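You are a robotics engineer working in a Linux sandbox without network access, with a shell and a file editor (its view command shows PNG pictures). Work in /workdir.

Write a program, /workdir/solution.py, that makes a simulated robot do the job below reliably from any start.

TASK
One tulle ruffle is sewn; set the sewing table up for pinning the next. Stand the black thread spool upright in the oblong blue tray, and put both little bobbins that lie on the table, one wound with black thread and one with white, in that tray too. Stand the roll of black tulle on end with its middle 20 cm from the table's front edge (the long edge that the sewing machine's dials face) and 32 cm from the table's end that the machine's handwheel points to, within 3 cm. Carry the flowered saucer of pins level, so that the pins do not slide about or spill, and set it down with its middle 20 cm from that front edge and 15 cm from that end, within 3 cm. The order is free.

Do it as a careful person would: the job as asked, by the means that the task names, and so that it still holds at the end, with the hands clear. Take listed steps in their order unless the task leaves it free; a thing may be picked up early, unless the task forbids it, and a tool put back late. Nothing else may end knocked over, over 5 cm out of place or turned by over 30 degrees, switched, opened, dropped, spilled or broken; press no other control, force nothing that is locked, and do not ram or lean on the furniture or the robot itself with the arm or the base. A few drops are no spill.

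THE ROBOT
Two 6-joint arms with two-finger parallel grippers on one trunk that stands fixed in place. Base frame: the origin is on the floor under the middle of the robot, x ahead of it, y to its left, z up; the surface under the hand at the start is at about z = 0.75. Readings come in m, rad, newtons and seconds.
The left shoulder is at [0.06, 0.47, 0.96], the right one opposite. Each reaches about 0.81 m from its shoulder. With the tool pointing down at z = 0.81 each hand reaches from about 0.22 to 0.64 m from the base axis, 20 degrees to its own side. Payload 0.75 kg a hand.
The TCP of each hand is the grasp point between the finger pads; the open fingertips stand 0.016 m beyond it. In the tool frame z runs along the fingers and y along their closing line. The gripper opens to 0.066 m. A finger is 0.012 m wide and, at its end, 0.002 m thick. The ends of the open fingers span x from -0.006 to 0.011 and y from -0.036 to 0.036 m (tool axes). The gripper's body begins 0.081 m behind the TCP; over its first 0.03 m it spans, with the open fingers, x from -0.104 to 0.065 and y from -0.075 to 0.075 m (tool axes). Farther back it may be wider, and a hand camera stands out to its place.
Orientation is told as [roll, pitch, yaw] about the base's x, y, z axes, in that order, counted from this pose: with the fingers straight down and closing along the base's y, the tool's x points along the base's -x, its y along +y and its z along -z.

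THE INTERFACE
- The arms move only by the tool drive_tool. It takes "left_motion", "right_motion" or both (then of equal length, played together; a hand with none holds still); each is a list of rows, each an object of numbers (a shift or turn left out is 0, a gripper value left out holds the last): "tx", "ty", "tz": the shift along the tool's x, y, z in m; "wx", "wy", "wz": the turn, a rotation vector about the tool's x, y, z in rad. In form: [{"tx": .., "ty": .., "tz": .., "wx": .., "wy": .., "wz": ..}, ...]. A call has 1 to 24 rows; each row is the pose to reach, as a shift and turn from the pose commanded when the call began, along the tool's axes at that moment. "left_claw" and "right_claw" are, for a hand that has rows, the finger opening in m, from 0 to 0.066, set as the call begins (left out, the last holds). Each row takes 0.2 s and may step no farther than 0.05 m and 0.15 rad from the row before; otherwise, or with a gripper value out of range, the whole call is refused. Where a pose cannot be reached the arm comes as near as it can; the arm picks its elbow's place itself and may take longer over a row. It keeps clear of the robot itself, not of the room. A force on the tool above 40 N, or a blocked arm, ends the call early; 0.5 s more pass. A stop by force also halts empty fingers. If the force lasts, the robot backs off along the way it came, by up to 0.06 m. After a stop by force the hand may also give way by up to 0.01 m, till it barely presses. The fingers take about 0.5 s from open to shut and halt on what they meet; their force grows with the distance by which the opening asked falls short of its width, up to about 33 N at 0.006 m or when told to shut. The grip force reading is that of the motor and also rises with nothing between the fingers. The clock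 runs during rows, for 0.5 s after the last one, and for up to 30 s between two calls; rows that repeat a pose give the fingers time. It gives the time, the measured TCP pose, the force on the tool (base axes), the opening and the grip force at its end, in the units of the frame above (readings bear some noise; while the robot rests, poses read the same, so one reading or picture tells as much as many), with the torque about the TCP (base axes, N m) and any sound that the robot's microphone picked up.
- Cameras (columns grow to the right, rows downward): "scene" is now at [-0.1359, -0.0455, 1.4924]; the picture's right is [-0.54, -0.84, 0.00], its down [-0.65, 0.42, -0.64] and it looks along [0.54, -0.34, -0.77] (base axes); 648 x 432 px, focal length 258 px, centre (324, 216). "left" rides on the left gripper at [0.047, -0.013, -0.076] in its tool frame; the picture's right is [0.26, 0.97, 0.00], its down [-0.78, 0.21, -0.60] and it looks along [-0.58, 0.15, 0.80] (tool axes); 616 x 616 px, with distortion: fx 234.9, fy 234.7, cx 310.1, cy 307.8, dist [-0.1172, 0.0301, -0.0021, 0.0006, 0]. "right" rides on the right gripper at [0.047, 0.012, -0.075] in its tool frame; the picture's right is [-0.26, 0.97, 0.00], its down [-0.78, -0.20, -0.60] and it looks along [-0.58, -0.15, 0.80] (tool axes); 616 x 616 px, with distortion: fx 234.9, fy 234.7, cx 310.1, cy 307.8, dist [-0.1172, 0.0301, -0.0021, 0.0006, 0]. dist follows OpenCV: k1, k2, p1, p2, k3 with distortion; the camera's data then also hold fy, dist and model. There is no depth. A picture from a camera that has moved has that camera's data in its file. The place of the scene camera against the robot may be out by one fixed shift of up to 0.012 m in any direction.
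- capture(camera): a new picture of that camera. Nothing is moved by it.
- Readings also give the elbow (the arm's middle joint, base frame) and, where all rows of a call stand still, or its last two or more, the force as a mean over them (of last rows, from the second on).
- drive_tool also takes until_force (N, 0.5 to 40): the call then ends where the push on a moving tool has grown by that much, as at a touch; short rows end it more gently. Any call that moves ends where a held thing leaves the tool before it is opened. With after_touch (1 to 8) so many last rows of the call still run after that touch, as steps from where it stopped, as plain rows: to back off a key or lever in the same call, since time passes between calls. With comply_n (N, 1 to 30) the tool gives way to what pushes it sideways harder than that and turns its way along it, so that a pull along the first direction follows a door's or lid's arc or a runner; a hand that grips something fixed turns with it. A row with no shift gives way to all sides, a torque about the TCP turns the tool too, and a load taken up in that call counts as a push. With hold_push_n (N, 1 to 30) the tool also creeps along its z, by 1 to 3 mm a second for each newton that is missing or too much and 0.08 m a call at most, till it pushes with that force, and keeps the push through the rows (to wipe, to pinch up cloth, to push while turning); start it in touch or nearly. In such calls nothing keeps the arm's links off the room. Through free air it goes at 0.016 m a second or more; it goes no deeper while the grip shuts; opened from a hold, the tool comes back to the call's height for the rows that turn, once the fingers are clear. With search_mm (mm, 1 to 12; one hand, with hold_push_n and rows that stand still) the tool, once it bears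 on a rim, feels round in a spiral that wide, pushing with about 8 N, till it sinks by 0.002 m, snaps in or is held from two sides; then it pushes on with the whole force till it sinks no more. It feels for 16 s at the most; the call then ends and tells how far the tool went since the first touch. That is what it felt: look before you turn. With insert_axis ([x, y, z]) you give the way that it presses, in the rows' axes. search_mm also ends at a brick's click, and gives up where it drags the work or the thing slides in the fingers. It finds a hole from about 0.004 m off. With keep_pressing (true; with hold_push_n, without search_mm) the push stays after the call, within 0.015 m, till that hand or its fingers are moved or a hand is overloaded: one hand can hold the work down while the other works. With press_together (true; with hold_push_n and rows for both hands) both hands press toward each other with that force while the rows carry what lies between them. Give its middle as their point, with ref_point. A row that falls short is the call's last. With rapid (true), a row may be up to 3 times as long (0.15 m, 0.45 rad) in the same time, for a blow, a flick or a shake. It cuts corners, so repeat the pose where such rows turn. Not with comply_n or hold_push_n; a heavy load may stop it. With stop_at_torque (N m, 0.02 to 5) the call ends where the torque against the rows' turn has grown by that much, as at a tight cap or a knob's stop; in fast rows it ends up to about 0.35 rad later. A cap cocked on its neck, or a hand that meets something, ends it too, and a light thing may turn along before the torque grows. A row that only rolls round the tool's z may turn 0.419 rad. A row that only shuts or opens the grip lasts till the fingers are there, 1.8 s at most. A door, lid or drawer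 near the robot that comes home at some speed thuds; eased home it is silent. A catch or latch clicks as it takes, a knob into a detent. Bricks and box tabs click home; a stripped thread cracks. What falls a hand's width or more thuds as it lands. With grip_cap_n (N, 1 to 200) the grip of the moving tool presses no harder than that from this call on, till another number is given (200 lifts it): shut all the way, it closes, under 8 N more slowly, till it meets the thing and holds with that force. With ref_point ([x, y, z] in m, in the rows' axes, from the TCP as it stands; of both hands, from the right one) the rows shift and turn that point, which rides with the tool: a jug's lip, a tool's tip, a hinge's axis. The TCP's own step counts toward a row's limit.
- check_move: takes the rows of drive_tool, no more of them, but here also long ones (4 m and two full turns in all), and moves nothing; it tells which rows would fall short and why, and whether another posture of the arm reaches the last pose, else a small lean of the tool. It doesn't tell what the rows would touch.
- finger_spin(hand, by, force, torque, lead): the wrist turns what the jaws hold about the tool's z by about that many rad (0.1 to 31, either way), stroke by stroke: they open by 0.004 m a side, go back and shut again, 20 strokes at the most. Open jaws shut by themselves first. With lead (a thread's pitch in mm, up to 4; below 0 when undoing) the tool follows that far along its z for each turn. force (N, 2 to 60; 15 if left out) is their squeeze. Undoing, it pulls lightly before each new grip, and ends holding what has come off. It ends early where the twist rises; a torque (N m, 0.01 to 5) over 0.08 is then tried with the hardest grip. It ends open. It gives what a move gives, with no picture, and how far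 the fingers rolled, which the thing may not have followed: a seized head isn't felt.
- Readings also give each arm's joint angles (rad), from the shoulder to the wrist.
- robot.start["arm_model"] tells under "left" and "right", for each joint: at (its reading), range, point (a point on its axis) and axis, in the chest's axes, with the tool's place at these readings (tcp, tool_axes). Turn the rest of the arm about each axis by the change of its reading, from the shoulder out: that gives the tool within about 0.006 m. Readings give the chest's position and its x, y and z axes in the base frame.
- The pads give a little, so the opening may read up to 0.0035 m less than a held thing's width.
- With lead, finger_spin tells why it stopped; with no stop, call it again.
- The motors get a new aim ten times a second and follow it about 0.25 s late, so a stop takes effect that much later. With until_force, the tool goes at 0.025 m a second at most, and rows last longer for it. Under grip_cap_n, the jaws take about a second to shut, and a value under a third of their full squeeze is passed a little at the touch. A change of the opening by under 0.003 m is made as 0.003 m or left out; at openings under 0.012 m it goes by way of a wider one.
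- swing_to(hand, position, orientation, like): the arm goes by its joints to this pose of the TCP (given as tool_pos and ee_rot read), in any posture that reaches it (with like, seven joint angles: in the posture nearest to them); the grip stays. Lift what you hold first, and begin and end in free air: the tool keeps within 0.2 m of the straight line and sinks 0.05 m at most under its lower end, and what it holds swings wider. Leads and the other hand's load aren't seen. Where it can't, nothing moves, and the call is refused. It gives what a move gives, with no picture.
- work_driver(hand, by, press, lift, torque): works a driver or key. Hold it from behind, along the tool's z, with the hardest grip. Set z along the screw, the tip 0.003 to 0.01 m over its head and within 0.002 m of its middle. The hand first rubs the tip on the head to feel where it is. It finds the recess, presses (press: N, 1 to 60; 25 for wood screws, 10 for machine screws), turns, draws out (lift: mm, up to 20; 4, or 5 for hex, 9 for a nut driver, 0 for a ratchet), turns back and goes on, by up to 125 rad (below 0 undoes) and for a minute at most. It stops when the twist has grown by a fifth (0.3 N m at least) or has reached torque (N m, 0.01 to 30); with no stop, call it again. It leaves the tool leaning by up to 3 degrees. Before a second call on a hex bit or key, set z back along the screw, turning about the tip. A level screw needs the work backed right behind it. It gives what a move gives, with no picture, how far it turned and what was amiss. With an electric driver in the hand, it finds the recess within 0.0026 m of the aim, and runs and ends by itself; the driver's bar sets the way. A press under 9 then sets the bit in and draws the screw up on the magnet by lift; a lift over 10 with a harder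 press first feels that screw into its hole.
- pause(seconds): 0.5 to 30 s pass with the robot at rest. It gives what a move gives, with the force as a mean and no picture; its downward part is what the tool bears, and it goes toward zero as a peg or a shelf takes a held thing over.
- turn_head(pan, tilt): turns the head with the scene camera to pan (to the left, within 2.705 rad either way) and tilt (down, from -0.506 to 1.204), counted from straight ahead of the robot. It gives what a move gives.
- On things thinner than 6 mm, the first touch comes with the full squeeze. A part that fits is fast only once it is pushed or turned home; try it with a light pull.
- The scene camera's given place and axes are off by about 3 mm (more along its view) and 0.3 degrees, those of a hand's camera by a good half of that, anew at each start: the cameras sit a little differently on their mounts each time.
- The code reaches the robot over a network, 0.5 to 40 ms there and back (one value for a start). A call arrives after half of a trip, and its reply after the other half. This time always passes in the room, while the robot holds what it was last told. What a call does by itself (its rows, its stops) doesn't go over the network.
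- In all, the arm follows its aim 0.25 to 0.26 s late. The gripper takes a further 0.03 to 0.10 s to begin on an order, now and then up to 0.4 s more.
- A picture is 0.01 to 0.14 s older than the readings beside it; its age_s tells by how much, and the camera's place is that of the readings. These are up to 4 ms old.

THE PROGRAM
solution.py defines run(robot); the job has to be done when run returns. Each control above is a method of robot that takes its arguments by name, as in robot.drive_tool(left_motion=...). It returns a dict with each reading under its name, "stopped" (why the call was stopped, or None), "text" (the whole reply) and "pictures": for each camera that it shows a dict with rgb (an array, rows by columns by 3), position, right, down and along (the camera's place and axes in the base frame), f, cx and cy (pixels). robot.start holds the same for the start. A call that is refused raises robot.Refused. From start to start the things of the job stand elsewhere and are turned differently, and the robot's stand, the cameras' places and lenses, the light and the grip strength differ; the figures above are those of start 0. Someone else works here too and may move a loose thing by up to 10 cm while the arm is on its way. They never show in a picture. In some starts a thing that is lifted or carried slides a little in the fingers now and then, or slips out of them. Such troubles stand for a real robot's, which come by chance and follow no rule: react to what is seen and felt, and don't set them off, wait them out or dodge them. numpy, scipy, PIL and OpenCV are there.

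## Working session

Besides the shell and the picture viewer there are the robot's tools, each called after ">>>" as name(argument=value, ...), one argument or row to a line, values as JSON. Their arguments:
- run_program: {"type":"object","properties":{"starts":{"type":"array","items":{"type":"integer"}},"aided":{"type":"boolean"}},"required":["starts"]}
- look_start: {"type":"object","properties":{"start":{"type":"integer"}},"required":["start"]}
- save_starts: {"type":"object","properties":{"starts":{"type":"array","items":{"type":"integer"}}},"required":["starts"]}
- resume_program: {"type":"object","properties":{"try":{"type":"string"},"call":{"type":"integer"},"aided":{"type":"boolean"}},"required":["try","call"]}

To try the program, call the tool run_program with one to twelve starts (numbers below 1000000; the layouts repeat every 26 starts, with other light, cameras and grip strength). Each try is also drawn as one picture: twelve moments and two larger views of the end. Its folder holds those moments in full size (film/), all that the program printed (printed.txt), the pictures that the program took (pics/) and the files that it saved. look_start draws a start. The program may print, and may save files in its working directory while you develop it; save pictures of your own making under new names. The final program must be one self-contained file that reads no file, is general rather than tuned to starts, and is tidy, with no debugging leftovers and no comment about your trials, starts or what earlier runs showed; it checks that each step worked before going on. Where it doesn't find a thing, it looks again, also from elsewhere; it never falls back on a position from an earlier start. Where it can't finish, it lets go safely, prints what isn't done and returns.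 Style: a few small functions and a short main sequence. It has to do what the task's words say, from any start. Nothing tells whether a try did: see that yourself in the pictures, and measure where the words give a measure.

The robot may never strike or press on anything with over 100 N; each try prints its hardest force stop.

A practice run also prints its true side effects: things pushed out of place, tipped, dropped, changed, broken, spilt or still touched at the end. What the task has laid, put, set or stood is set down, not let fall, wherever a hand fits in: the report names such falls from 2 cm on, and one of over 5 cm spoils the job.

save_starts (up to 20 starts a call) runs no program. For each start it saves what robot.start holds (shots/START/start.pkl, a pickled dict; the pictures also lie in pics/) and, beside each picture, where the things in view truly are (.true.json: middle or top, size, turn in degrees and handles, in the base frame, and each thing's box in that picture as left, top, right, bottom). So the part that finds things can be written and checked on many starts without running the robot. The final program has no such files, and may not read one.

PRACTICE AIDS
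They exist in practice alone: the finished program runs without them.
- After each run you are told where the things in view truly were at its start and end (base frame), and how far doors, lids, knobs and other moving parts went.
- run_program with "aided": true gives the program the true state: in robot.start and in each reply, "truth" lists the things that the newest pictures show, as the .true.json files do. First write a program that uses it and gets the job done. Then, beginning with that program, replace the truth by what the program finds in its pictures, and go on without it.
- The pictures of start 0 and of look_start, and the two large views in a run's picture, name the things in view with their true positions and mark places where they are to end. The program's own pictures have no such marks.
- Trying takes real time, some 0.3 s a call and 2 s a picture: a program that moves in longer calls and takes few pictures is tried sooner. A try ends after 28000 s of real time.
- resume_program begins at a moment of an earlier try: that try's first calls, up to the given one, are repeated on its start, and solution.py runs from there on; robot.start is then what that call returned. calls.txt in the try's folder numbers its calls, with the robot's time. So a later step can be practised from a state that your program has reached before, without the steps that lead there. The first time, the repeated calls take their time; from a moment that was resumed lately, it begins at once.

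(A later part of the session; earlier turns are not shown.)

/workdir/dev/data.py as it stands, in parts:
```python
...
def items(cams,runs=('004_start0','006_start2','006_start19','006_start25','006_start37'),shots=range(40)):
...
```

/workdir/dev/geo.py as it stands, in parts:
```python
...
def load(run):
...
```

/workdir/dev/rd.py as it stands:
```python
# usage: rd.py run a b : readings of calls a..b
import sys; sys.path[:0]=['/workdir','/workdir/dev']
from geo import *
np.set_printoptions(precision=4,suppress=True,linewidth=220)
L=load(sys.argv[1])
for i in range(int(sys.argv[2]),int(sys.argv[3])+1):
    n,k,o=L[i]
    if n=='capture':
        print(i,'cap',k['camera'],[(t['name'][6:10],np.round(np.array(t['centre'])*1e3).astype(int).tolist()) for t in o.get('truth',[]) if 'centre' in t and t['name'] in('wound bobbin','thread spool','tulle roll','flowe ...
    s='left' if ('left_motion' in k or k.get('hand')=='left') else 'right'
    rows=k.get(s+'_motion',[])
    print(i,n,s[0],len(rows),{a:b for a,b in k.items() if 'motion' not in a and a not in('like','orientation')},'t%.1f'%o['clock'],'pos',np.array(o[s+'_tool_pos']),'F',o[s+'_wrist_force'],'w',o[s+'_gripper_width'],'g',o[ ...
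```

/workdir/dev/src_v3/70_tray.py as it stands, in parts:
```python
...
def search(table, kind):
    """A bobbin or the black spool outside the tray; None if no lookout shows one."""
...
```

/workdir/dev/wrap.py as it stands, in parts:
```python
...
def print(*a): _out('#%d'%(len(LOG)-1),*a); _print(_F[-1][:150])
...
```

```bash
cd /workdir; grep -E "saucer" runs/036_start179/trace.txt | cut -c1-150 | tail -34; python3 dev/rd.py 036_start179 168 186
```

```text
#146-145 follow_saucer [ 739 -353  777]e[ 12 -12  -1] n[ 0.5 -5.6] 0.84
#148-147 follow_saucer [ 737 -354  776]e[ 10 -13  -2] n[ 0.7 -5.6] 0.77
#148-147 saucer_headings [45. 75.]
#152-151 follow_saucer [ 734 -351  797]e[ 11 -14   1]T1 n[-0.3 -5.8] 0.68
#151-151 watch_saucer w0.0018 c[ 8 43 53] roll 1.0 pitch 33.2 z784 true[(0.782, 1)]
#154-153 follow_saucer [ 739 -352  799]e[ 12 -13   1]T1 n[ 0.  -6.4] 0.68
#153-153 watch_saucer w0.0018 c[ 7 43 55] roll 0.5 pitch 33.5 z786 true[(0.784, 1)]
#156-155 follow_saucer [ 620 -364  793]e[ 16 -11   1]T1 n[ 1.4 -5.3] 0.67
#155-155 watch_saucer w0.0018 c[ 7 44 55] roll 0.7 pitch 33.5 z782 true[(0.778, 1)]
#158-157 follow_saucer [ 503 -376  797]e[ 18 -12   0]T1 n[-0.2 -5. ] 0.72
#157-157 watch_saucer w0.0018 c[ 7 44 54] roll 1.4 pitch 33.2 z783 true[(0.783, 1)]
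#160-159 follow_saucer [ 385 -383  796]e[ 20 -10  -2]T2 n[ 0.7 -5.6] 0.73
#159-159 watch_saucer w0.0018 c[ 7 44 57] roll 1.4 pitch 33.1 z783 true[(0.784, 2)]
#162-161 follow_saucer [ 384 -383  788]e[20 -8 -2]T2 n[ 2.  -1.5] 0.74
#161-161 watch_saucer w0.0018 c[ 6 43 57] roll 1.1 pitch 33.1 z781 true[(0.776, 2)]
#164-163 follow_saucer [ 383 -382  786]e[20 -9 -2]T2 n[ 2.4 -1.3] 0.73
#163-163 watch_saucer w0.0018 c[ 6 43 56] roll 1.0 pitch 33.0 z779 true[(0.774, 2)]
#166-165 follow_saucer [ 387 -384  784]e[21 -8 -2]T2 n[ 1.9 -1.1] 0.72
#165-165 watch_saucer w0.0018 c[ 6 43 56] roll 1.0 pitch 33.1 z777 true[(0.772, 2)]
#168-167 follow_saucer [ 386 -383  781]e[20 -7 -2]T2 n[ 2. -1.] 0.73
#167-167 watch_saucer w0.0018 c[ 6 44 57] roll 1.1 pitch 33.2 z774 true[(0.769, 2)]
#170-169 follow_saucer [ 386 -384  778]e[21 -8 -2]T2 n[ 2.3 -1.1] 0.73
#169-169 watch_saucer w0.0018 c[ 6 43 56] roll 1.0 pitch 33.1 z771 true[(0.766, 2)]
#172-171 follow_saucer [ 385 -382  776]e[21 -8 -3]T1 n[ 2.1 -2.3] 0.71
#171-171 watch_saucer w0.0018 c[ 6 43 56] roll 1.1 pitch 33.6 z768 true[(0.765, 1)]
#174-173 follow_saucer [ 386 -384  776]e[21 -9 -2] n[ 1.6 -2.9] 0.71
#173-173 watch_saucer w0.0018 c[ 6 45 55] roll 1.1 pitch 34.7 z767 true[(0.764, 0)]
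#176-175 follow_saucer [ 386 -384  776]e[21 -9 -2] n[ 1.4 -3.2] 0.66
#175-175 watch_saucer w0.0019 c[ 6 45 54] roll 1.1 pitch 35.0 z766 true[(0.764, 0)]
#178-177 follow_saucer [ 386 -384  777]e[21 -9 -2]T2 n[ 0.9 -5. ] 0.69
#177-177 watch_saucer w0.0021 c[ 7 47 54] roll 1.0 pitch 36.8 z765 true[(0.765, 2)]
#185-185 survey roll [ 372 -202  910]e[-1 -5  0] saucer [ 365 -380  778]e[ 0 -5  0] tray [360  42 750]
#189-191 survey roll [ 372 -202  910]e[-1 -5  0] saucer [ 365 -380  778]e[ 0 -5  0] tray [360  42 750]
#192-192 survey roll [ 372 -202  910]e[-1 -5  0] saucer [ 365 -380  778]e[ 0 -5  0] tray [360  42 750]
168 drive_tool r 4 {} t308.0 pos [ 0.3732 -0.4533  0.7864] F [-6.3, 3.0, 4.6] w 0.0018 g 32.4 
169 cap right [(' spo', [352, 50, 781]), ('bobb', [372, 30, 760]), ('bobb', [330, 34, 760]), ('roll', [373, -197, 830]), ('ed s', [365, -376, 766])]
170 drive_tool r 4 {} t309.9 pos [ 0.3726 -0.4517  0.7832] F [-6.2, 5.3, 5.5] w 0.0018 g 32.8 
171 cap right [(' spo', [352, 50, 781]), ('bobb', [372, 30, 760]), ('bobb', [330, 34, 760]), ('roll', [373, -197, 830]), ('ed s', [364, -374, 765])]
172 drive_tool r 3 {} t311.5 pos [ 0.3734 -0.4527  0.7816] F [-4.1, 0.7, 5.5] w 0.0018 g 33.1 
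173 cap right [(' spo', [352, 50, 781]), ('bobb', [372, 30, 760]), ('bobb', [330, 34, 760]), ('roll', [373, -197, 830]), ('ed s', [365, -375, 764])]
174 drive_tool r 4 {} t313.2 pos [ 0.3735 -0.4529  0.7811] F [-6.7, 2.3, 9.4] w 0.0019 g 32.8 
175 cap right [(' spo', [352, 50, 781]), ('bobb', [372, 30, 760]), ('bobb', [330, 34, 760]), ('roll', [373, -197, 830]), ('ed s', [365, -375, 764])]
176 drive_tool r 4 {} t315.1 pos [ 0.374  -0.4535  0.7799] F [-10.3, 0.0, 21.6] w 0.0021 g 33.0 
177 cap right [(' spo', [352, 50, 781]), ('bobb', [372, 30, 760]), ('bobb', [330, 34, 760]), ('roll', [373, -197, 830]), ('ed s', [365, -375, 765])]
178 drive_tool r 2 {'right_claw': 0.0065} t316.5 pos [ 0.3731 -0.4537  0.775 ] F [-5.1, 0.7, 8.7] w 0.0064 g 0.3 
179 drive_tool r 2 {'right_claw': 0.0105} t317.4 pos [ 0.3732 -0.4536  0.7745] F [-6.5, 3.1, 8.4] w 0.0107 g 0.5 
180 drive_tool r 2 {'right_claw': 0.015} t318.5 pos [ 0.3731 -0.4536  0.7741] F [-6.3, 2.5, 7.9] w 0.0149 g 1.3 
181 drive_tool r 2 {'right_claw': 0.022} t319.6 pos [ 0.3736 -0.4534  0.7746] F [-4.2, -1.3, 9.2] w 0.0204 g 0.1 
182 drive_tool r 11 {} t322.3 pos [ 0.3636 -0.4881  0.7971] F [-2.3, 3.6, -8.7] w 0.0219 g 0.1 
183 drive_tool r 12 {} t325.3 pos [ 0.3616 -0.4888  0.9849] F [1.0, 1.8, -9.0] w 0.0219 g 0.1 
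184 swing_to r 0 {'hand': 'right', 'position': [0.25, -0.56, 1.0345221267221452]} t327.0 pos [ 0.2507 -0.5602  1.0309] F [7.7, -6.5, 5.8] w 0.0219 g 0.0 
185 cap scene [(' spo', [352, 50, 781]), ('bobb', [372, 30, 760]), ('bobb', [330, 34, 760]), ('roll', [373, -197, 830]), ('ed s', [365, -375, 764])]
186 drive_tool l 14 {} t331.5 pos [0.3129 0.2978 0.9498] F [-10.2, 7.5, -2.2] w 0.066 g 0.0 
```

```bash
cd /workdir; cat > dev/t46.py <<'EOF'
# pins against their usual pattern in the saucer's frame: when and how far they shift
import pickle,glob,sys,numpy as np
REF=np.array([(15,-7,132),(7,-13.3,317),(7,-9.3,317),(6.3,6,323),(13.5,6.3,330),(10.3,13.7,140),(0,2.7,136),(21.7,11.7,126),(-5.5,-10,281),(-12.5,-11,287),(-10.3,-4.7,103),(-22,6.5,53),(-19,16.5,225)])
def shifts(T):
    s=[t for t in T if t['name']=='flowered saucer' and 'centre' in t]; P=[t for t in T if t['name']=='sewing pin' and 'centre' in t]
    if not(s and P): return None
    key=[x for x in s[0] if 'turn' in x or 'yaw' in x][0]
    a=np.radians(s[0][key]); R=np.array([[np.cos(a),-np.sin(a)],[np.sin(a),np.cos(a)]]); out=[]
    for t in P:
        p=(np.array(t['centre'][:2])-s[0]['centre'][:2])@R*1e3; ang=(t[key]-s[0][key])%360
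        d=np.linalg.norm(REF[:,:2]-p,axis=1); da=np.abs((REF[:,2]-ang+180)%360-180)
        out.append(d[np.argmin(d+0.3*da)])
    return np.array(out)
if __name__=='__main__':
  for pat in sys.argv[1:]:
    for f in sorted(glob.glob('/workdir/runs/%s_start*/log.pkl'%pat)):
        L=pickle.load(open(f,'rb')); S=[(i,shifts(o.get('truth',[]))) for i,(n,k,o) in enumerate(L) if n=='capture']
        S=[(i,s) for i,s in S if s is not None]
        if not S: continue
        bad=[i for i,s in S if np.median(s)>2.2]
        # force and drop at release
        rel=[i for i,(n,k,o) in enumerate(L) if k.get('right_claw')==0.0065]
        info=[]
        for i in rel:
            j=max(x for x in range(i) if L[x][0]=='drive_tool')
            info.append('Fz%.0f drop%.1f'%(L[j][2]['right_wrist_force'][2],1e3*(L[j][2]['right_tool_pos'][2]-L[i][2]['right_tool_pos'][2])))
        print(f.split('/')[-2],'last med %.1f max %.1f'%(np.median(S[-1][1]),S[-1][1].max()),'@',S[-1][0],'from',bad[:1],'rel',rel,info)
EOF
python3 dev/t46.py 032 033 034 035 036
```

```text
032_start131 last med 0.7 max 1.3 @ 185 from [] rel [171] ['Fz9 drop0.9']
032_start132 last med 0.5 max 0.9 @ 188 from [] rel [181] ['Fz10 drop0.3']
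032_start134 last med 0.6 max 1.3 @ 192 from [] rel [178] ['Fz8 drop0.1']
032_start135 last med 2.4 max 4.1 @ 173 from [144] rel [161] ['Fz8 drop2.5']
032_start136 last med 0.8 max 1.7 @ 266 from [] rel [252] ['Fz11 drop0.0']
032_start138 last med 0.8 max 1.0 @ 222 from [] rel [208] ['Fz8 drop0.6']
032_start140 last med 0.4 max 1.3 @ 217 from [] rel [205] ['Fz11 drop0.0']
032_start141 last med 0.9 max 1.8 @ 173 from [] rel [161] ['Fz10 drop0.9']
032_start142 last med 0.6 max 1.0 @ 205 from [] rel [191] ['Fz10 drop1.8']
032_start144 last med 0.7 max 1.5 @ 188 from [] rel [174] ['Fz4 drop-0.2']
032_start145 last med 0.5 max 1.2 @ 205 from [] rel [193] ['Fz9 drop0.8']
032_start147 last med 0.6 max 1.3 @ 211 from [] rel [199] ['Fz9 drop0.7']
033_start136 last med 0.8 max 1.3 @ 189 from [] rel [182] ['Fz9 drop0.1']
033_start138 last med 1.2 max 1.8 @ 185 from [] rel [171] ['Fz11 drop1.5']
033_start142 last med 3.0 max 3.5 @ 176 from [161] rel [164] ['Fz8 drop0.2']
033_start150 last med 0.7 max 1.6 @ 199 from [] rel [187] ['Fz12 drop-0.5']
033_start152 last med 0.6 max 0.8 @ 214 from [] rel [200] ['Fz8 drop2.0']
033_start153 last med 6.9 max 8.7 @ 183 from [151] rel [167] ['Fz17 drop4.8']
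033_start154 last med 0.8 max 1.6 @ 172 from [] rel [158] ['Fz6 drop0.2']
033_start155 last med 1.3 max 1.4 @ 712 from [] rel [373] ['Fz15 drop-0.1']
033_start156 last med 0.6 max 1.6 @ 168 from [] rel [161] ['Fz15 drop-0.2']
033_start159 last med 6.3 max 7.6 @ 198 from [193] rel [186] ['Fz27 drop7.4']
033_start163 last med 0.4 max 1.2 @ 273 from [] rel [259] ['Fz11 drop1.0']
033_start165 last med 0.6 max 1.0 @ 184 from [] rel [170] ['Fz10 drop1.6']
034_start103 last med 4.1 max 6.7 @ 210 from [173] rel [194] ['Fz5 drop0.9']
034_start145 last med 0.7 max 1.0 @ 190 from [] rel [176] ['Fz-12 drop0.5']
034_start155 last med 0.8 max 1.3 @ 484 from [] rel [208] ['Fz19 drop-0.2']
034_start157 last med 0.8 max 1.2 @ 182 from [] rel [168] ['Fz11 drop2.0']
034_start158 last med 0.5 max 0.9 @ 222 from [] rel [170] ['Fz11 drop0.0']
034_start160 last med 0.5 max 2.0 @ 186 from [] rel [172] ['Fz10 drop1.5']
034_start161 last med 0.7 max 1.4 @ 181 from [] rel [169] ['Fz10 drop2.2']
034_start162 last med 1.0 max 1.5 @ 172 from [] rel [158] ['Fz8 drop0.1']
034_start164 last med 0.7 max 1.3 @ 183 from [] rel [169] ['Fz10 drop2.0']
034_start166 last med 0.9 max 1.5 @ 214 from [] rel [202] ['Fz12 drop0.4']
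034_start167 last med 0.7 max 0.9 @ 181 from [] rel [167] ['Fz11 drop0.9']
034_start168 last med 1.1 max 1.5 @ 174 from [] rel [162] ['Fz5 drop0.8']
035_start155 last med 0.4 max 0.9 @ 209 from [] rel [194] ['Fz21 drop2.7']
035_start158 last med 0.7 max 1.4 @ 196 from [] rel [189] ['Fz14 drop-0.1']
035_start169 last med 0.8 max 1.5 @ 247 from [] rel [233] ['Fz10 drop2.0']
035_start170 last med 0.6 max 1.2 @ 191 from [] rel [177] ['Fz7 drop0.5']
035_start171 last med 0.8 max 1.2 @ 225 from [] rel [213] ['Fz9 drop1.6']
035_start172 last med 0.5 max 0.9 @ 178 from [] rel [166] ['Fz12 drop0.3']
035_start173 last med 1.0 max 2.0 @ 193 from [] rel [181] ['Fz24 drop6.2']
035_start174 last med 1.3 max 3.6 @ 197 from [] rel [185] ['Fz12 drop1.8']
035_start175 last med 9.4 max 12.9 @ 267 from [186] rel [207, 253] ['Fz9 drop0.5', 'Fz12 drop1.8']
035_start176 last med 0.8 max 1.5 @ 178 from [] rel [166] ['Fz10 drop0.1']
035_start177 last med 1.0 max 1.8 @ 192 from [] rel [178] ['Fz18 drop2.2']
035_start178 last med 0.5 max 0.9 @ 220 from [] rel [208] ['Fz12 drop0.9']
036_start169 last med 0.6 max 1.5 @ 204 from [] rel [190] ['Fz11 drop-0.3']
036_start179 last med 5.7 max 9.9 @ 192 from [185] rel [178] ['Fz22 drop4.9']
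036_start180 last med 0.5 max 0.9 @ 194 from [] rel [178] ['Fz12 drop0.0']
036_start181 last med 1.1 max 1.4 @ 189 from [] rel [173] ['Fz11 drop0.1']
036_start182 last med 0.6 max 1.0 @ 175 from [] rel [168] ['Fz13 drop3.3']
036_start183 last med 0.5 max 1.4 @ 186 from [] rel [168] ['Fz8 drop1.8']
036_start185 last med 1.1 max 1.8 @ 198 from [179] rel [186] ['Fz10 drop1.0']
036_start186 last med 1.4 max 2.0 @ 203 from [] rel [189] ['Fz9 drop0.1']
036_start187 last med 0.5 max 0.8 @ 168 from [] rel [156] ['Fz7 drop2.0']
036_start188 last med 0.5 max 0.8 @ 180 from [] rel [173] ['Fz8 drop0.0']
036_start189 last med 0.7 max 1.3 @ 253 from [] rel [195, 239] ['Fz10 drop0.5', 'Fz18 drop2.4']
036_start200 last med 0.3 max 1.0 @ 186 from [] rel [174] ['Fz10 drop1.0']
```

```bash
cd /workdir; cat > dev/t47.py <<'EOF'
import pickle,sys,numpy as np
sys.path[:0]=['/workdir/dev']
from t46 import shifts
np.set_printoptions(linewidth=200,suppress=True,precision=1)
run,a,b=sys.argv[1],int(sys.argv[2]),int(sys.argv[3])
L=pickle.load(open('/workdir/runs/%s/log.pkl'%run,'rb'))
tr={}
for l in open('/workdir/runs/%s/trace.txt'%run):
    if 'watch_saucer' in l or 'follow_saucer' in l:
        i=int(l.split()[0].split('-')[1]); tr[i]=tr.get(i,'')+' '+' '.join(l.split()[2:]).split('true')[0]
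print('==',run)
for i in range(a,b+1):
    n,k,o=L[i]
    if n=='capture':
        T=o.get('truth',[]); s=[t for t in T if t['name']=='flowered saucer' and 'centre' in t]; sh=shifts(T)
        print('  ',i,'cap',s and (np.round(np.array(s[0]['centre'])*1e3).astype(int),'T',s[0]['tilt']),'pins',None if sh is None else round(np.median(sh),1),tr.get(i,'')[:120])
    elif n=='drive_tool':
        print(i,len(k['right_motion']),{a:b for a,b in k.items() if 'motion' not in a},np.array(o['right_tool_pos'])*1e3,'F',o['right_wrist_force'],'w',o['right_gripper_width'],'g',o['right_finger_force'])
EOF
python3 dev/t47.py 035_start175 174 190;  python3 dev/t47.py 034_start103 165 175; python3 dev/t47.py 033_start153 143 153; python3 dev/t47.py 032_start135 136 146
```

```text
== 035_start175
   174 cap (array([ 732, -278,  764]), 'T', 0) pins 0.8  [ 711 -266 766]e[-21 12 -12] n[1.1 2.3] 1.00
175 4 {} [ 622.6 -360.7  854.5] F [17.7, -1.2, -9.5] w 0.0222 g 0.2
   176 cap (array([ 732, -278,  764]), 'T', 0) pins 0.5  [ 711 -265 778]e[-21 13 0] n[1. 2.3] 0.96 [ 803 -125 775]e[ 71 153 -3] n[-3.5 -2.9] 0.66
177 15 {} [ 642.  -340.5  796.7] F [-15.9, -2.5, 8.3] w 0.0222 g 0.1
   178 cap (array([ 732, -278,  764]), 'T', 0) pins 0.7  [ 713 -261 779]e[-19 17 1] n[1. 1.9] 0.82
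179 12 {} [ 667.8 -312.9  767. ] F [-17.4, -3.1, 8.1] w 0.0222 g 0.2
   180 cap (array([ 732, -278,  764]), 'T', 0) pins 1.0  [ 715 -261 780]e[-17 17 2] n[0.7 2.2] 0.72
181 3 {} [ 671.  -311.   769.4] F [-18.5, -1.3, 7.1] w 0.0222 g 0.1
   182 cap (array([ 732, -278,  764]), 'T', 0) pins 1.0  [ 715 -261 778]e[-17 17 0] n[0.7 2.2] 0.73
183 4 {'grip_cap_n': 10, 'right_claw': 0.0} [ 672.7 -308.8  770.9] F [-3.8, -0.9, 4.8] w 0.0024 g 10.1
184 2 {'grip_cap_n': 200, 'right_claw': 0.0} [ 672.5 -308.8  770.6] F [-9.8, -0.7, 5.4] w 0.0021 g 32.7
185 10 {} [ 668.2 -315.4  780.4] F [21.1, 2.8, -13.5] w 0.0018 g 32.9
   186 cap (array([ 729, -283,  777]), 'T', 5) pins 3.4  [ 708 -270 794]e[-21 13 3]T5 n[-1.5 5.2] 0.64 w0.0018 c[ 3 40 45] roll 3.4 pitch 32.4 z787 
187 9 {} [ 675.5 -305.6  784.1] F [-18.5, -2.3, 6.2] w 0.0018 g 33.3
   188 cap (array([ 736, -272,  782]), 'T', 1) pins 2.7  [ 715 -262 799]e[-21 10 3]T1 n[0.7 3. ] 0.63 w0.0018 c[ 3 40 44] roll 3.7 pitch 31.9 z790 
189 16 {} [ 583.6 -335.3  778.8] F [16.2, 1.8, -13.8] w 0.0018 g 33.5
   190 cap (array([ 646, -290,  774]), 'T', 3) pins 7.8  [ 622 -282 789]e[-24 8 1]T3 n[-0.3 2.5] 0.69 w0.0018 c[-1 39 53] roll 5.0 pitch 31.9 z785 
== 034_start103
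   165 cap (array([ 671, -364,  764]), 'T', 0) pins 0.5  [ 677 -372 783]e[ 6 -8 5] n[-0.2 -2.2] 0.96 [ 672 -380 799]e[ 1 -16 21] n[-6.5 1.8] 0.53
166 13 {} [ 606.6 -449.5  803.8] F [-14.9, 3.4, 7.0] w 0.022 g 0.1
   167 cap (array([ 671, -364,  764]), 'T', 0) pins 0.5  [ 677 -373 777]e[ 6 -9 -1] n[-0.1 -2.1] 0.83
168 11 {} [ 633.9 -423.3  776.2] F [-16.7, 0.7, 7.9] w 0.022 g 0.0
   169 cap (array([ 671, -364,  764]), 'T', 0) pins 0.5  [ 677 -373 777]e[ 6 -9 -1] n[ 0.1 -2.4] 0.70
170 4 {'grip_cap_n': 10, 'right_claw': 0.0} [ 636.2 -423.7  776.9] F [-6.3, 0.1, 5.8] w 0.0025 g 11.7
171 2 {'grip_cap_n': 200, 'right_claw': 0.0} [ 636.  -423.6  776.6] F [-11.0, 1.1, 4.2] w 0.0022 g 27.6
172 10 {} [ 630.3 -424.3  790.2] F [18.8, -1.4, -13.0] w 0.002 g 27.9
   173 cap (array([ 667, -363,  778]), 'T', 0) pins 3.5  [ 668 -380 796]e[ 1 -17 4] n[ 0.8 -1.4] 0.63 w0.0020 c[ 5 39 44] roll -0.1 pitch 31.4 z785 
174 7 {} [ 639.2 -416.7  791.6] F [-17.1, 1.7, 7.2] w 0.002 g 28.0
   175 cap (array([ 676, -355,  781]), 'T', 2) pins 4.1  [ 677 -372 798]e[ 1 -17 3]T2 n[-0. -2.6] 0.62 w0.0020 c[ 5 39 45] roll -0.5 pitch 31.5 z786 
== 033_start153
   143 cap (array([ 727, -341,  764]), 'T', 0) pins 0.4  [ 737 -355 788]e[ 10 -14 10] n[ 0.8 -5.4] 0.72
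144 4 {'grip_cap_n': 10, 'right_claw': 0.0} [ 695.9 -404.5  780.8] F [-17.6, 1.9, 6.0] w 0.0026 g 10.5
145 2 {'grip_cap_n': 200, 'right_claw': 0.0} [ 695.7 -404.1  781.3] F [-14.2, 2.1, 6.5] w 0.0024 g 21.0
146 10 {} [ 689.6 -406.2  792.3] F [19.7, -1.0, -12.5] w 0.0022 g 21.2
   147 cap (array([ 720, -340,  777]), 'T', 1) pins 0.7  [ 728 -360 802]e[ 8 -20 11]T1 n[ 0.4 -4.9] 0.63 w0.0022 c[ 6 38 48] roll 0.6 pitch 32.6 z792 
148 6 {} [ 697.5 -400.6  798.5] F [-18.8, 0.7, 5.5] w 0.0022 g 21.0
   149 cap (array([ 728, -335,  783]), 'T', 1) pins 0.7  [ 736 -353 809]e[ 8 -18 12]T1 n[ 0.2 -5.1] 0.63 w0.0022 c[ 7 38 48] roll 1.1 pitch 32.3 z798 
150 17 {} [ 591.  -418.7  790.3] F [13.3, -2.0, -11.6] w 0.0019 g 21.7
   151 cap (array([ 616, -343,  770]), 'T', 2) pins 2.2  [ 630 -361 796]e[ 14 -18 12]T2 n[-1.4 -3.9] 0.78 w0.0019 c[ 2 38 59] roll 4.0 pitch 32.2 z790 
152 19 {} [ 475.5 -438.3  793.5] F [10.6, -2.9, -5.6] w 0.0019 g 20.7
   153 cap (array([ 489, -358,  774]), 'T', 2) pins 4.9  [ 506 -373 798]e[ 17 -15 10]T2 n[-0.2 -4.8] 0.73 w0.0019 c[ 0 38 62] roll 4.9 pitch 32.4 z793 
== 032_start135
   136 cap (array([ 700, -288,  764]), 'T', 0) pins 0.6  [ 698 -282 777]e[-2 6 -1] n[-2.4 1.4] 0.80
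137 4 {'grip_cap_n': 10, 'right_claw': 0.0} [ 654.2 -331.9  774.8] F [-10.3, -0.2, 6.2] w 0.0024 g 9.6
138 2 {'grip_cap_n': 200, 'right_claw': 0.0} [ 654.4 -331.8  774.9] F [-10.2, 0.0, 6.5] w 0.0021 g 30.0
139 10 {} [ 650.2 -333.6  782.9] F [16.4, 2.5, -12.5] w 0.0018 g 30.1
   140 cap (array([ 697, -290,  774]), 'T', 2) pins 2.1  [ 694 -286 788]e[-3 4 0]T2 n[-1. -0.1] 0.76 w0.0018 c[ 2 39 52] roll -1.3 pitch 32.9 z782 
141 6 {} [ 652.1 -331.3  787.6] F [12.0, -1.5, -12.4] w 0.0018 g 30.0
   142 cap (array([ 699, -288,  778]), 'T', 1) pins 1.6  [ 696 -283 792]e[-3 5 0]T1 n[-1.8 1.3] 0.77 w0.0018 c[ 2 39 52] roll -1.2 pitch 32.8 z787 
143 16 {} [ 554.4 -330.5  791.4] F [12.5, 2.7, -13.0] w 0.0018 g 30.0
   144 cap (array([ 593, -279,  780]), 'T', 1) pins 2.6  [ 590 -275 795]e[-3 4 1]T1 n[-2.4 1.5] 0.78 w0.0018 c[ 3 39 54] roll -1.3 pitch 32.9 z791 
145 16 {} [ 452.5 -332.5  793.7] F [10.2, 0.7, -13.2] w 0.0018 g 30.0
   146 cap (array([ 480, -275,  781]), 'T', 1) pins 1.9  [ 478 -269 795]e[-2 6 0]T1 n[-2.7 1.5] 0.78 w0.0018 c[ 4 39 56] roll -1.2 pitch 33.2 z793 
```

```bash
cd /workdir; cat > dev/t48.py <<'EOF'
# carry and landing statistics of the saucer
import pickle,sys,glob,re,numpy as np
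sys.path[:0]=['/workdir/dev']
from t46 import shifts
np.set_printoptions(linewidth=220,suppress=True,precision=1)
mode=sys.argv[1]
for pat in sys.argv[2:]:
  for d in sorted(glob.glob('/workdir/runs/%s_start*'%pat)):
    L=pickle.load(open(d+'/log.pkl','rb')); W={}
    for l in open(d+'/trace.txt'):
        if 'watch_saucer' in l:
            i=int(l.split()[0].split('-')[1]); m=re.search(r'c\[(.*?)\] roll (\S+) pitch (\S+)',l); W[i]=(list(map(int,m.group(1).split())),float(m.group(2)),float(m.group(3)))
    for a in [i for i,(n,k,o) in enumerate(L) if k.get('grip_cap_n')==200]:
        b=min([i for i,(n,k,o) in enumerate(L) if k.get('right_claw')==0.0065 and i>a],default=a)
        rows=[]
        for i in range(a+1,b):
            n,k,o=L[i]
            if n!='drive_tool': continue
            T=L[i+1][2].get('truth',[]) if L[i+1][0]=='capture' else []
            s=[t for t in T if t['name']=='flowered saucer' and 'centre' in t]; sh=shifts(T)
            rows.append((len(k['right_motion']),o['right_tool_pos'][2]*1e3,o['right_wrist_force'][2],o['right_gripper_width']*1e3,s[0]['centre'][2]*1e3-764 if s else np.nan,s[0]['tilt'] if s else np.nan,W.get(i+1,([0,0,np.nan],np.nan,np.nan)),np.nan if sh is None else np.median(sh)))
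        k=max(j for j,r in enumerate(rows) if r[0]>=12 or j<2)
        if mode=='carry': print(d[-12:],' | '.join('h%2.0f T%.0f c%d,%.0f p%.0f'%(r[4],r[5],r[6][0][0],r[6][0][2],r[7]) for r in rows[:k+1]))
        else: print(d[-12:],' | '.join('%.1f F%.0f h%.0f T%.0f b%.1f'%(r[1]-p[1],r[2],r[4],r[5],r[6][2]-rows[k][6][2]) for p,r in list(zip(rows[k:],rows[k+1:]))[-5:]))
EOF
python3 dev/t48.py carry 033 034 035 036
```

```text
033_start136 h11 T2 c3,55 p1 | h18 T0 c2,54 p1 | h20 T1 c2,54 p1 | h23 T1 c2,55 p1 | h25 T1 c3,56 p1
033_start138 h 7 T1 c4,46 p1 | h17 T2 c5,45 p1 | h12 T2 c4,47 p0 | h20 T2 c5,50 p1 | h21 T1 c5,52 p1
033_start142 h12 T2 c2,53 p0 | h16 T0 c1,50 p1 | h11 T2 c2,54 p1 | h10 T1 c2,57 p2 | h 7 T0 c3,59 p1
033_start150 h11 T2 c5,46 p1 | h18 T1 c5,45 p1 | h10 T2 c6,47 p1 | h14 T2 c6,48 p1 | h14 T2 c7,54 p1
033_start152 h10 T4 c3,53 p1 | h15 T0 c2,51 p1 | h18 T0 c3,54 p1 | h24 T1 c3,54 p1 | h25 T0 c3,56 p1
033_start153 h13 T1 c6,48 p1 | h19 T1 c7,48 p1 | h 6 T2 c2,59 p2 | h10 T2 c0,62 p5 | h10 T3 c1,68 p5
033_start154 h11 T1 c3,52 p0 | h14 T1 c3,52 p1 | h13 T0 c3,53 p1 | h12 T0 c3,54 p1 | h13 T0 c3,55 p1
033_start155 h13 T1 c4,43 p1 | h15 T2 c3,42 p1 | h13 T2 c4,45 p1 | h14 T2 c5,46 p1 | h13 T3 c5,49 p1
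033_start156 h12 T1 c3,45 p1 | h16 T1 c4,42 p1 | h13 T2 c4,46 p1 | h14 T2 c3,46 p0 | h13 T2 c5,53 p1
033_start159 h12 T3 c4,47 p1 | h17 T1 c4,47 p1 | h11 T1 c5,48 p1 | h11 T2 c5,49 p1 | h11 T2 c6,54 p1
033_start163 h10 T1 c2,48 p1 | h18 T1 c2,48 p0 | h10 T1 c2,52 p0 | h11 T2 c3,51 p1 | h 9 T3 c3,52 p1
033_start165 h12 T2 c6,49 p1 | h18 T1 c7,50 p1 | h17 T1 c8,56 p1 | h21 T2 c9,57 p1 | h23 T3 c10,60 p1
034_start103 h14 T0 c5,44 p4 | h17 T2 c5,45 p4 | h14 T2 c4,45 p4 | h17 T2 c5,45 p4 | h17 T3 c5,50 p4
034_start145 h12 T3 c2,49 p1 | h14 T0 c1,43 p0 | h 8 T1 c2,49 p0 | h 7 T1 c2,50 p1 | h 5 T1 c1,49 p1
034_start155 h12 T1 c5,43 p0 | h16 T2 c5,43 p1 | h13 T2 c5,44 p1 | h16 T3 c5,45 p1 | h18 T3 c6,51 p0
034_start157 h13 T2 c2,48 p1 | h18 T1 c3,49 p1 | h16 T2 c4,51 p1 | h19 T1 c4,52 p1 | h19 T2 c4,51 p1
034_start158 h16 T0 c3,43 p1 | h15 T1 c3,44 p0 | h13 T1 c3,44 p1 | h13 T1 c3,44 p0 | h17 T1 c5,52 p1 | h20 T1 c4,52 p1
034_start160 h12 T4 c3,51 p1 | h15 T1 c3,49 p1 | h18 T1 c2,50 p1 | h16 T1 c2,52 p1 | h18 T1 c3,53 p1 | h21 T2 c4,57 p1
034_start161 h13 T2 c1,49 p1 | h18 T1 c1,49 p1 | h15 T0 c1,52 p0 | h16 T1 c1,51 p1 | h15 T2 c2,52 p1
034_start162 h12 T1 c4,49 p1 | h18 T1 c3,48 p1 | h15 T1 c3,51 p0 | h18 T2 c4,50 p1 | h18 T1 c4,50 p1
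034_start164 h11 T1 c5,53 p1 | h18 T0 c5,52 p0 | h15 T0 c5,55 p1 | h18 T1 c6,57 p1 | h20 T1 c5,55 p1
034_start166 h10 T0 c4,48 p0 | h18 T1 c4,48 p1 | h11 T0 c5,50 p1 | h13 T1 c5,52 p1 | h15 T1 c5,52 p1
034_start167 h 7 T3 c3,50 p1 | h13 T1 c3,49 p0 | h15 T0 c4,52 p1 | h19 T1 c4,53 p0 | h23 T1 c4,54 p1
034_start168 h11 T3 c2,53 p1 | h17 T0 c1,51 p0 | h14 T0 c2,53 p1 | h14 T0 c2,54 p1 | h12 T1 c1,54 p0
035_start155 h13 T1 c4,44 p0 | h15 T2 c4,43 p0 | h12 T2 c5,44 p0 | h17 T3 c5,45 p1 | h17 T3 c5,52 p1
035_start158 h14 T3 c3,41 p1 | h13 T1 c5,51 p1 | h16 T1 c2,42 p1 | h14 T1 c9,41 p1 | h16 T4 c5,50 p1 | h16 T2 c4,51 p1
035_start169 h14 T2 c3,55 p1 | h18 T0 c3,55 p1 | h19 T1 c3,55 p1 | h19 T1 c3,56 p1 | h19 T1 c4,57 p1
035_start170 h15 T1 c5,50 p0 | h18 T1 c5,48 p0 | h13 T1 c5,49 p1 | h15 T0 c5,52 p1 | h16 T1 c5,52 p1
035_start171 h11 T2 c3,53 p1 | h15 T1 c3,54 p1 | h12 T2 c3,53 p1 | h 8 T2 c4,61 p1 | h 9 T3 c5,62 p1
035_start172 h 8 T2 c2,48 p1 | h13 T0 c1,47 p1 | h12 T1 c3,50 p1 | h14 T0 c3,50 p1 | h15 T1 c5,57 p1 | h19 T1 c6,61 p1
035_start173 h15 T2 c5,53 p0 | h14 T0 c5,52 p1 | h17 T0 c5,53 p1 | h23 T1 c5,53 p1 | h27 T2 c7,60 p0
035_start174 h12 T1 c6,50 p1 | h17 T0 c6,54 p1 | h19 T0 c7,54 p1 | h19 T1 c7,55 p2 | h18 T2 c8,60 p1
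035_start175 h13 T5 c3,45 p3 | h18 T1 c3,44 p3 | h10 T3 c-1,53 p8 | h16 T2 c0,54 p8 | h11 T2 c0,62 p8 | h14 T2 c1,64 p9
035_start175 h19 T3 c4,55 p9 | h21 T0 c3,51 p8
035_start176 h10 T2 c7,45 p1 | h18 T2 c7,44 p1 | h11 T2 c8,46 p0 | h14 T2 c8,47 p1 | h17 T2 c8,51 p1
035_start177 h12 T4 c2,51 p2 | h14 T0 c2,51 p1 | h17 T1 c3,51 p2 | h20 T1 c2,52 p1 | h23 T2 c3,53 p1 | h27 T2 c2,56 p1
035_start178 h15 T2 c6,50 p1 | h19 T1 c5,49 p1 | h16 T1 c6,52 p1 | h19 T1 c6,54 p0 | h22 T1 c6,54 p0
036_start169 h15 T3 c3,54 p1 | h18 T0 c3,54 p1 | h19 T1 c4,56 p1 | h19 T1 c4,57 p1 | h19 T1 c4,57 p1
036_start179 h18 T1 c8,53 p1 | h20 T1 c7,55 p1 | h14 T1 c7,55 p1 | h19 T1 c7,54 p0 | h20 T2 c7,57 p1
036_start180 h16 T1 c3,49 p1 | h17 T1 c3,49 p1 | h13 T0 c3,50 p1 | h14 T0 c4,52 p1 | h15 T0 c5,58 p1
036_start181 h11 T1 c4,49 p1 | h14 T0 c4,49 p0 | h17 T2 c4,51 p0 | h17 T1 c5,54 p0 | h20 T1 c5,55 p1
036_start182 h11 T1 c5,48 p1 | h17 T1 c5,48 p0 | h13 T1 c6,49 p1 | h18 T2 c5,50 p0 | h19 T2 c6,56 p0
036_start183 h13 T1 c4,53 p1 | h17 T1 c3,52 p1 | h19 T1 c4,54 p1 | h18 T1 c4,54 p1 | h19 T2 c4,55 p1
036_start185 h 9 T1 c4,54 p2 | h18 T0 c4,55 p1 | h15 T1 c4,55 p2 | h15 T0 c4,56 p2 | h14 T1 c4,57 p2
036_start186 h13 T3 c4,54 p1 | h19 T0 c4,52 p1 | h17 T0 c4,56 p1 | h23 T0 c5,58 p1 | h25 T0 c5,59 p1
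036_start187 h12 T2 c2,48 p1 | h17 T1 c2,49 p1 | h14 T0 c3,51 p1 | h17 T1 c2,52 p1 | h14 T1 c3,52 p1
036_start188 h13 T1 c5,49 p1 | h17 T1 c5,47 p1 | h15 T1 c6,50 p1 | h18 T1 c6,50 p0 | h18 T1 c8,54 p1
036_start189 h13 T1 c2,42 p1 | h17 T1 c3,41 p1 | h 7 T1 c3,43 p0 | h 9 T1 c3,46 p1 | h 7 T2 c3,46 p1
036_start189 h16 T3 c2,44 p1 | h17 T2 c3,47 p1
036_start200 h14 T1 c4,51 p0 | h18 T1 c4,53 p0 | h18 T1 c5,53 p1 | h18 T1 c5,53 p1 | h18 T1 c7,60 p0
```

```bash
cd /workdir; sleep 100; python3 dev/t48.py land 033 034 035 036
```

```text
033_start136 -1.5 F6 h9 T4 b0.1 | -3.6 F5 h5 T5 b-0.1 | -2.5 F4 h3 T4 b-0.1 | -1.6 F5 h2 T4 b1.0 | -2.6 F9 h1 T2 b2.5
033_start138 -0.9 F7 h8 T5 b0.0 | -2.7 F7 h5 T5 b-0.2 | -2.9 F7 h3 T4 b0.1 | -1.5 F9 h2 T3 b1.1 | -1.7 F11 h2 T3 b2.3
033_start142 0.2 F-12 h2 T3 b0.9 | -1.6 F8 h1 T2 b2.7
033_start150 -0.8 F8 h7 T3 b0.0 | -3.7 F8 h3 T3 b0.0 | -2.7 F8 h1 T2 b0.4 | -1.7 F5 h1 T1 b1.7 | -1.4 F12 h0 T1 b2.4
033_start152 -2.1 F5 h6 T5 b-0.1 | -1.6 F7 h5 T4 b-0.3 | -2.4 F8 h2 T4 b0.4 | -2.2 F10 h2 T3 b1.4 | -3.6 F8 h0 T1 b3.8
033_start153 -2.5 F6 h2 T2 b0.3 | -3.2 F6 h1 T1 b1.3 | -2.0 F8 h0 T0 b1.7 | -0.4 F8 h0 T1 b2.0 | -3.0 F17 hnan Tnan bnan
033_start154 -3.2 F-14 h5 T4 b0.1 | -1.3 F6 h3 T5 b0.0 | -2.1 F5 h2 T3 b1.4 | -2.4 F6 h1 T2 b2.3
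033_start155 -1.6 F-15 h6 T2 b1.2 | -0.9 F4 h5 T2 b1.1 | -4.7 F8 h1 T2 b1.3 | -0.8 F8 h1 T1 b1.4 | -2.2 F15 h0 T0 b2.9
033_start156 -3.6 F4 h4 T3 b-0.1 | -3.4 F5 h2 T3 b0.5 | -2.0 F6 h1 T1 b1.2 | -1.7 F10 h0 T0 b2.1 | -0.6 F15 h0 T0 b2.6
033_start159 -1.3 F7 h3 T3 b0.0 | -2.5 F9 h1 T2 b0.9 | -2.1 F9 h0 T1 b2.1 | -0.8 F14 h0 T0 b2.1 | -0.9 F27 h1 T1 b3.4
033_start163 -2.6 F-11 h4 T6 b1.3 | -0.9 F8 h3 T5 b2.1 | -3.9 F11 h2 T3 b4.3
033_start165 -2.9 F5 h8 T7 b1.0 | -2.8 F7 h6 T7 b0.7 | -1.7 F6 h4 T7 b0.7 | -1.5 F8 h3 T6 b1.6 | -3.6 F10 h2 T4 b3.4
034_start103 -1.4 F7 h9 T2 b1.1 | -3.4 F8 h6 T2 b1.0 | -2.3 F7 h3 T2 b0.9 | -2.1 F8 h1 T2 b1.2 | -2.3 F5 h0 T1 b2.4
034_start145 -0.9 F-12 h2 T3 b2.6
034_start155 -5.1 F7 h3 T2 b0.3 | -1.7 F7 h1 T2 b0.3 | -0.1 F7 h1 T2 b0.5 | -3.1 F12 h0 T0 b1.7 | -0.6 F19 h1 T1 b2.5
034_start157 -4.4 F7 h6 T6 b-0.1 | -1.2 F4 h5 T6 b-0.2 | -2.0 F6 h3 T5 b0.5 | -2.7 F8 h2 T4 b1.9 | -3.5 F11 h1 T2 b3.6
034_start158 -3.0 F8 h7 T4 b0.1 | -4.3 F8 h3 T4 b-0.2 | -0.6 F3 h2 T4 b0.3 | -2.4 F6 h1 T2 b1.7 | -2.8 F11 h0 T1 b3.3
034_start160 -3.2 F6 h4 T3 b0.3 | -2.0 F3 h3 T3 b0.5 | -2.0 F4 h1 T2 b0.6 | -3.0 F9 h0 T0 b1.8 | -0.7 F10 h0 T0 b2.2
034_start161 -3.1 F5 h6 T6 b-0.1 | -1.5 F7 h5 T6 b0.0 | -2.7 F6 h3 T5 b1.0 | -2.2 F9 h2 T4 b2.1 | -3.1 F10 h1 T2 b4.5
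034_start162 -1.9 F3 h8 T4 b0.3 | -2.6 F6 h5 T4 b0.6 | -3.4 F3 h2 T4 b0.8 | -0.6 F6 h2 T3 b0.9 | -3.4 F8 h1 T1 b2.3
034_start164 -2.1 F6 h10 T5 b0.2 | -4.5 F7 h5 T6 b-0.2 | -1.9 F6 h3 T5 b0.1 | -1.1 F6 h3 T5 b0.4 | -3.1 F10 h2 T3 b2.5
034_start166 -3.6 F-14 h6 T4 b0.4 | -0.2 F8 h6 T5 b0.2 | -3.3 F8 h3 T5 b0.3 | -2.9 F7 h2 T3 b2.1 | -2.5 F12 h1 T1 b3.9
034_start167 -3.9 F6 h7 T5 b0.2 | -2.1 F9 h5 T5 b0.0 | -3.1 F5 h2 T4 b0.2 | -1.1 F9 h2 T3 b0.9 | -2.8 F11 h1 T2 b2.6
034_start168 -1.9 F-14 h6 T4 b0.1 | -0.8 F5 h4 T4 b0.1 | -3.1 F7 h2 T4 b0.9 | -2.8 F5 h1 T2 b2.5
035_start155 -3.0 F7 h4 T2 b0.3 | -4.0 F9 h1 T2 b0.3 | -0.7 F9 h1 T1 b0.7 | -1.3 F10 h0 T1 b1.6 | -1.5 F21 h1 T2 b2.9
035_start158 -3.0 F7 h5 T3 b0.7 | -1.4 F6 h3 T3 b0.7 | -3.7 F7 h1 T2 b1.2 | -1.0 F9 h1 T1 b1.6 | -2.0 F14 h0 T0 b3.1
035_start169 -3.0 F8 h6 T5 b0.1 | -2.5 F5 h3 T4 b0.1 | -2.0 F8 h2 T4 b0.9 | -2.5 F9 h1 T2 b2.0 | -2.4 F10 h0 T1 b4.3
035_start170 -1.9 F8 h7 T5 b0.2 | -2.2 F4 h6 T5 b0.1 | -2.8 F8 h3 T5 b0.2 | -2.1 F10 h2 T4 b1.4 | -2.3 F7 h1 T2 b3.1
035_start171 -2.5 F-12 h4 T6 b0.4 | -1.1 F9 h3 T6 b1.6 | -2.7 F9 h2 T4 b4.2
035_start172 -2.2 F7 h8 T4 b0.5 | -3.7 F8 h4 T4 b0.4 | -1.7 F7 h2 T4 b0.6 | -3.2 F10 h1 T2 b1.9 | -1.4 F12 h1 T1 b2.5
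035_start173 -2.6 F9 h2 T3 b-1.1 | -1.9 F8 h1 T2 b-0.8 | -2.3 F10 h0 T1 b1.1 | -1.1 F14 h0 T0 b0.9 | -1.0 F24 h1 T1 b2.5
035_start174 -2.8 F7 h8 T6 b-0.3 | -2.9 F7 h5 T6 b-0.1 | -2.4 F8 h3 T6 b0.2 | -2.3 F9 h3 T4 b1.3 | -1.9 F12 h2 T3 b2.8
035_start175 -1.2 F-13 h7 T5 b-0.2 | -1.4 F7 h5 T5 b-0.1 | -3.9 F7 h3 T4 b0.8 | -0.8 F8 h2 T4 b1.4 | -3.9 F9 h1 T2 b3.3
035_start175 -3.1 F7 h6 T4 b0.5 | -1.9 F8 h5 T3 b0.7 | -2.9 F8 h2 T3 b0.8 | -2.0 F10 h1 T2 b1.9 | -2.8 F12 h0 T0 b3.4
035_start176 -0.9 F3 h7 T3 b0.0 | -0.3 F7 h7 T3 b0.3 | -5.3 F8 h2 T2 b-0.3 | -1.3 F5 h1 T2 b1.0 | -2.2 F10 h0 T0 b2.8
035_start177 -3.1 F7 h4 T2 b0.5 | -1.8 F7 h2 T2 b0.7 | -2.5 F7 h1 T1 b0.5 | -2.1 F10 h0 T0 b1.5 | -1.7 F18 hnan Tnan bnan
035_start178 -3.6 F7 h6 T5 b-0.2 | -2.3 F4 h4 T4 b0.2 | -0.9 F5 h3 T4 b0.4 | -1.9 F9 h2 T3 b1.1 | -4.4 F12 h0 T1 b3.5
036_start169 -2.5 F6 h7 T5 b-0.1 | -1.0 F4 h6 T5 b0.0 | -2.8 F8 h4 T5 b-0.1 | -2.1 F7 h2 T4 b0.5 | -3.0 F11 h1 T2 b2.6
036_start179 -2.4 F5 h2 T2 b0.0 | -3.2 F6 h1 T1 b0.5 | -1.6 F6 h0 T0 b1.6 | -0.5 F9 h0 T0 b1.9 | -1.2 F22 h1 T2 b3.7
036_start180 -2.3 F8 h5 T5 b0.0 | -3.2 F8 h2 T4 b0.6 | -2.0 F7 h2 T3 b1.5 | -1.7 F9 h1 T2 b1.8 | -2.8 F12 h0 T0 b3.5
036_start181 -2.8 F7 h8 T3 b0.9 | -4.4 F7 h4 T3 b0.6 | -1.3 F7 h2 T3 b0.1 | -2.0 F8 h1 T2 b1.5 | -3.2 F11 h0 T1 b2.3
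036_start182 -2.1 F4 h3 T2 b-0.1 | -1.2 F7 h2 T3 b0.0 | -2.0 F9 h1 T2 b1.4 | -2.8 F14 h0 T0 b2.2 | -0.4 F13 h0 T1 b2.5
036_start183 -0.7 F5 h10 T6 b-0.1 | -4.1 F8 h5 T6 b-0.1 | -1.9 F7 h4 T6 b0.0 | -2.2 F8 h3 T5 b1.2 | -1.8 F8 h2 T4 b2.4
036_start185 -1.0 F-14 h9 T4 b0.5 | -3.6 F5 h5 T4 b0.1 | -1.8 F7 h3 T4 b0.2 | -1.9 F5 h2 T3 b0.6 | -3.7 F10 h1 T1 b3.2
036_start186 -4.9 F5 h8 T5 b-0.1 | -2.0 F3 h5 T5 b0.1 | -1.3 F4 h4 T5 b0.2 | -2.7 F9 h2 T4 b0.9 | -2.0 F9 h2 T3 b2.2
036_start187 -2.7 F-13 h6 T6 b0.4 | -0.6 F7 h5 T6 b0.7 | -1.9 F7 h3 T6 b0.4 | -2.9 F6 h2 T4 b2.1 | -3.4 F7 h1 T2 b4.1
036_start188 -2.6 F6 h6 T4 b0.0 | -2.3 F6 h4 T4 b-0.8 | -3.6 F6 h2 T3 b0.2 | -1.2 F7 h1 T2 b0.6 | -2.5 F8 h0 T1 b2.5
036_start189 -2.6 F-12 h3 T4 b2.0 | -1.5 F10 h2 T3 b3.2
036_start189 -1.5 F4 h6 T3 b1.0 | -4.0 F2 h2 T3 b1.2 | -0.7 F6 h2 T3 b2.2 | -1.6 F9 h1 T2 b2.3 | -2.7 F18 h0 T1 b3.9
036_start200 -2.0 F6 h6 T5 b-0.4 | -3.4 F7 h3 T5 b0.0 | -1.9 F8 h2 T4 b0.6 | -1.6 F8 h2 T3 b1.7 | -3.4 F10 h1 T1 b3.7
```

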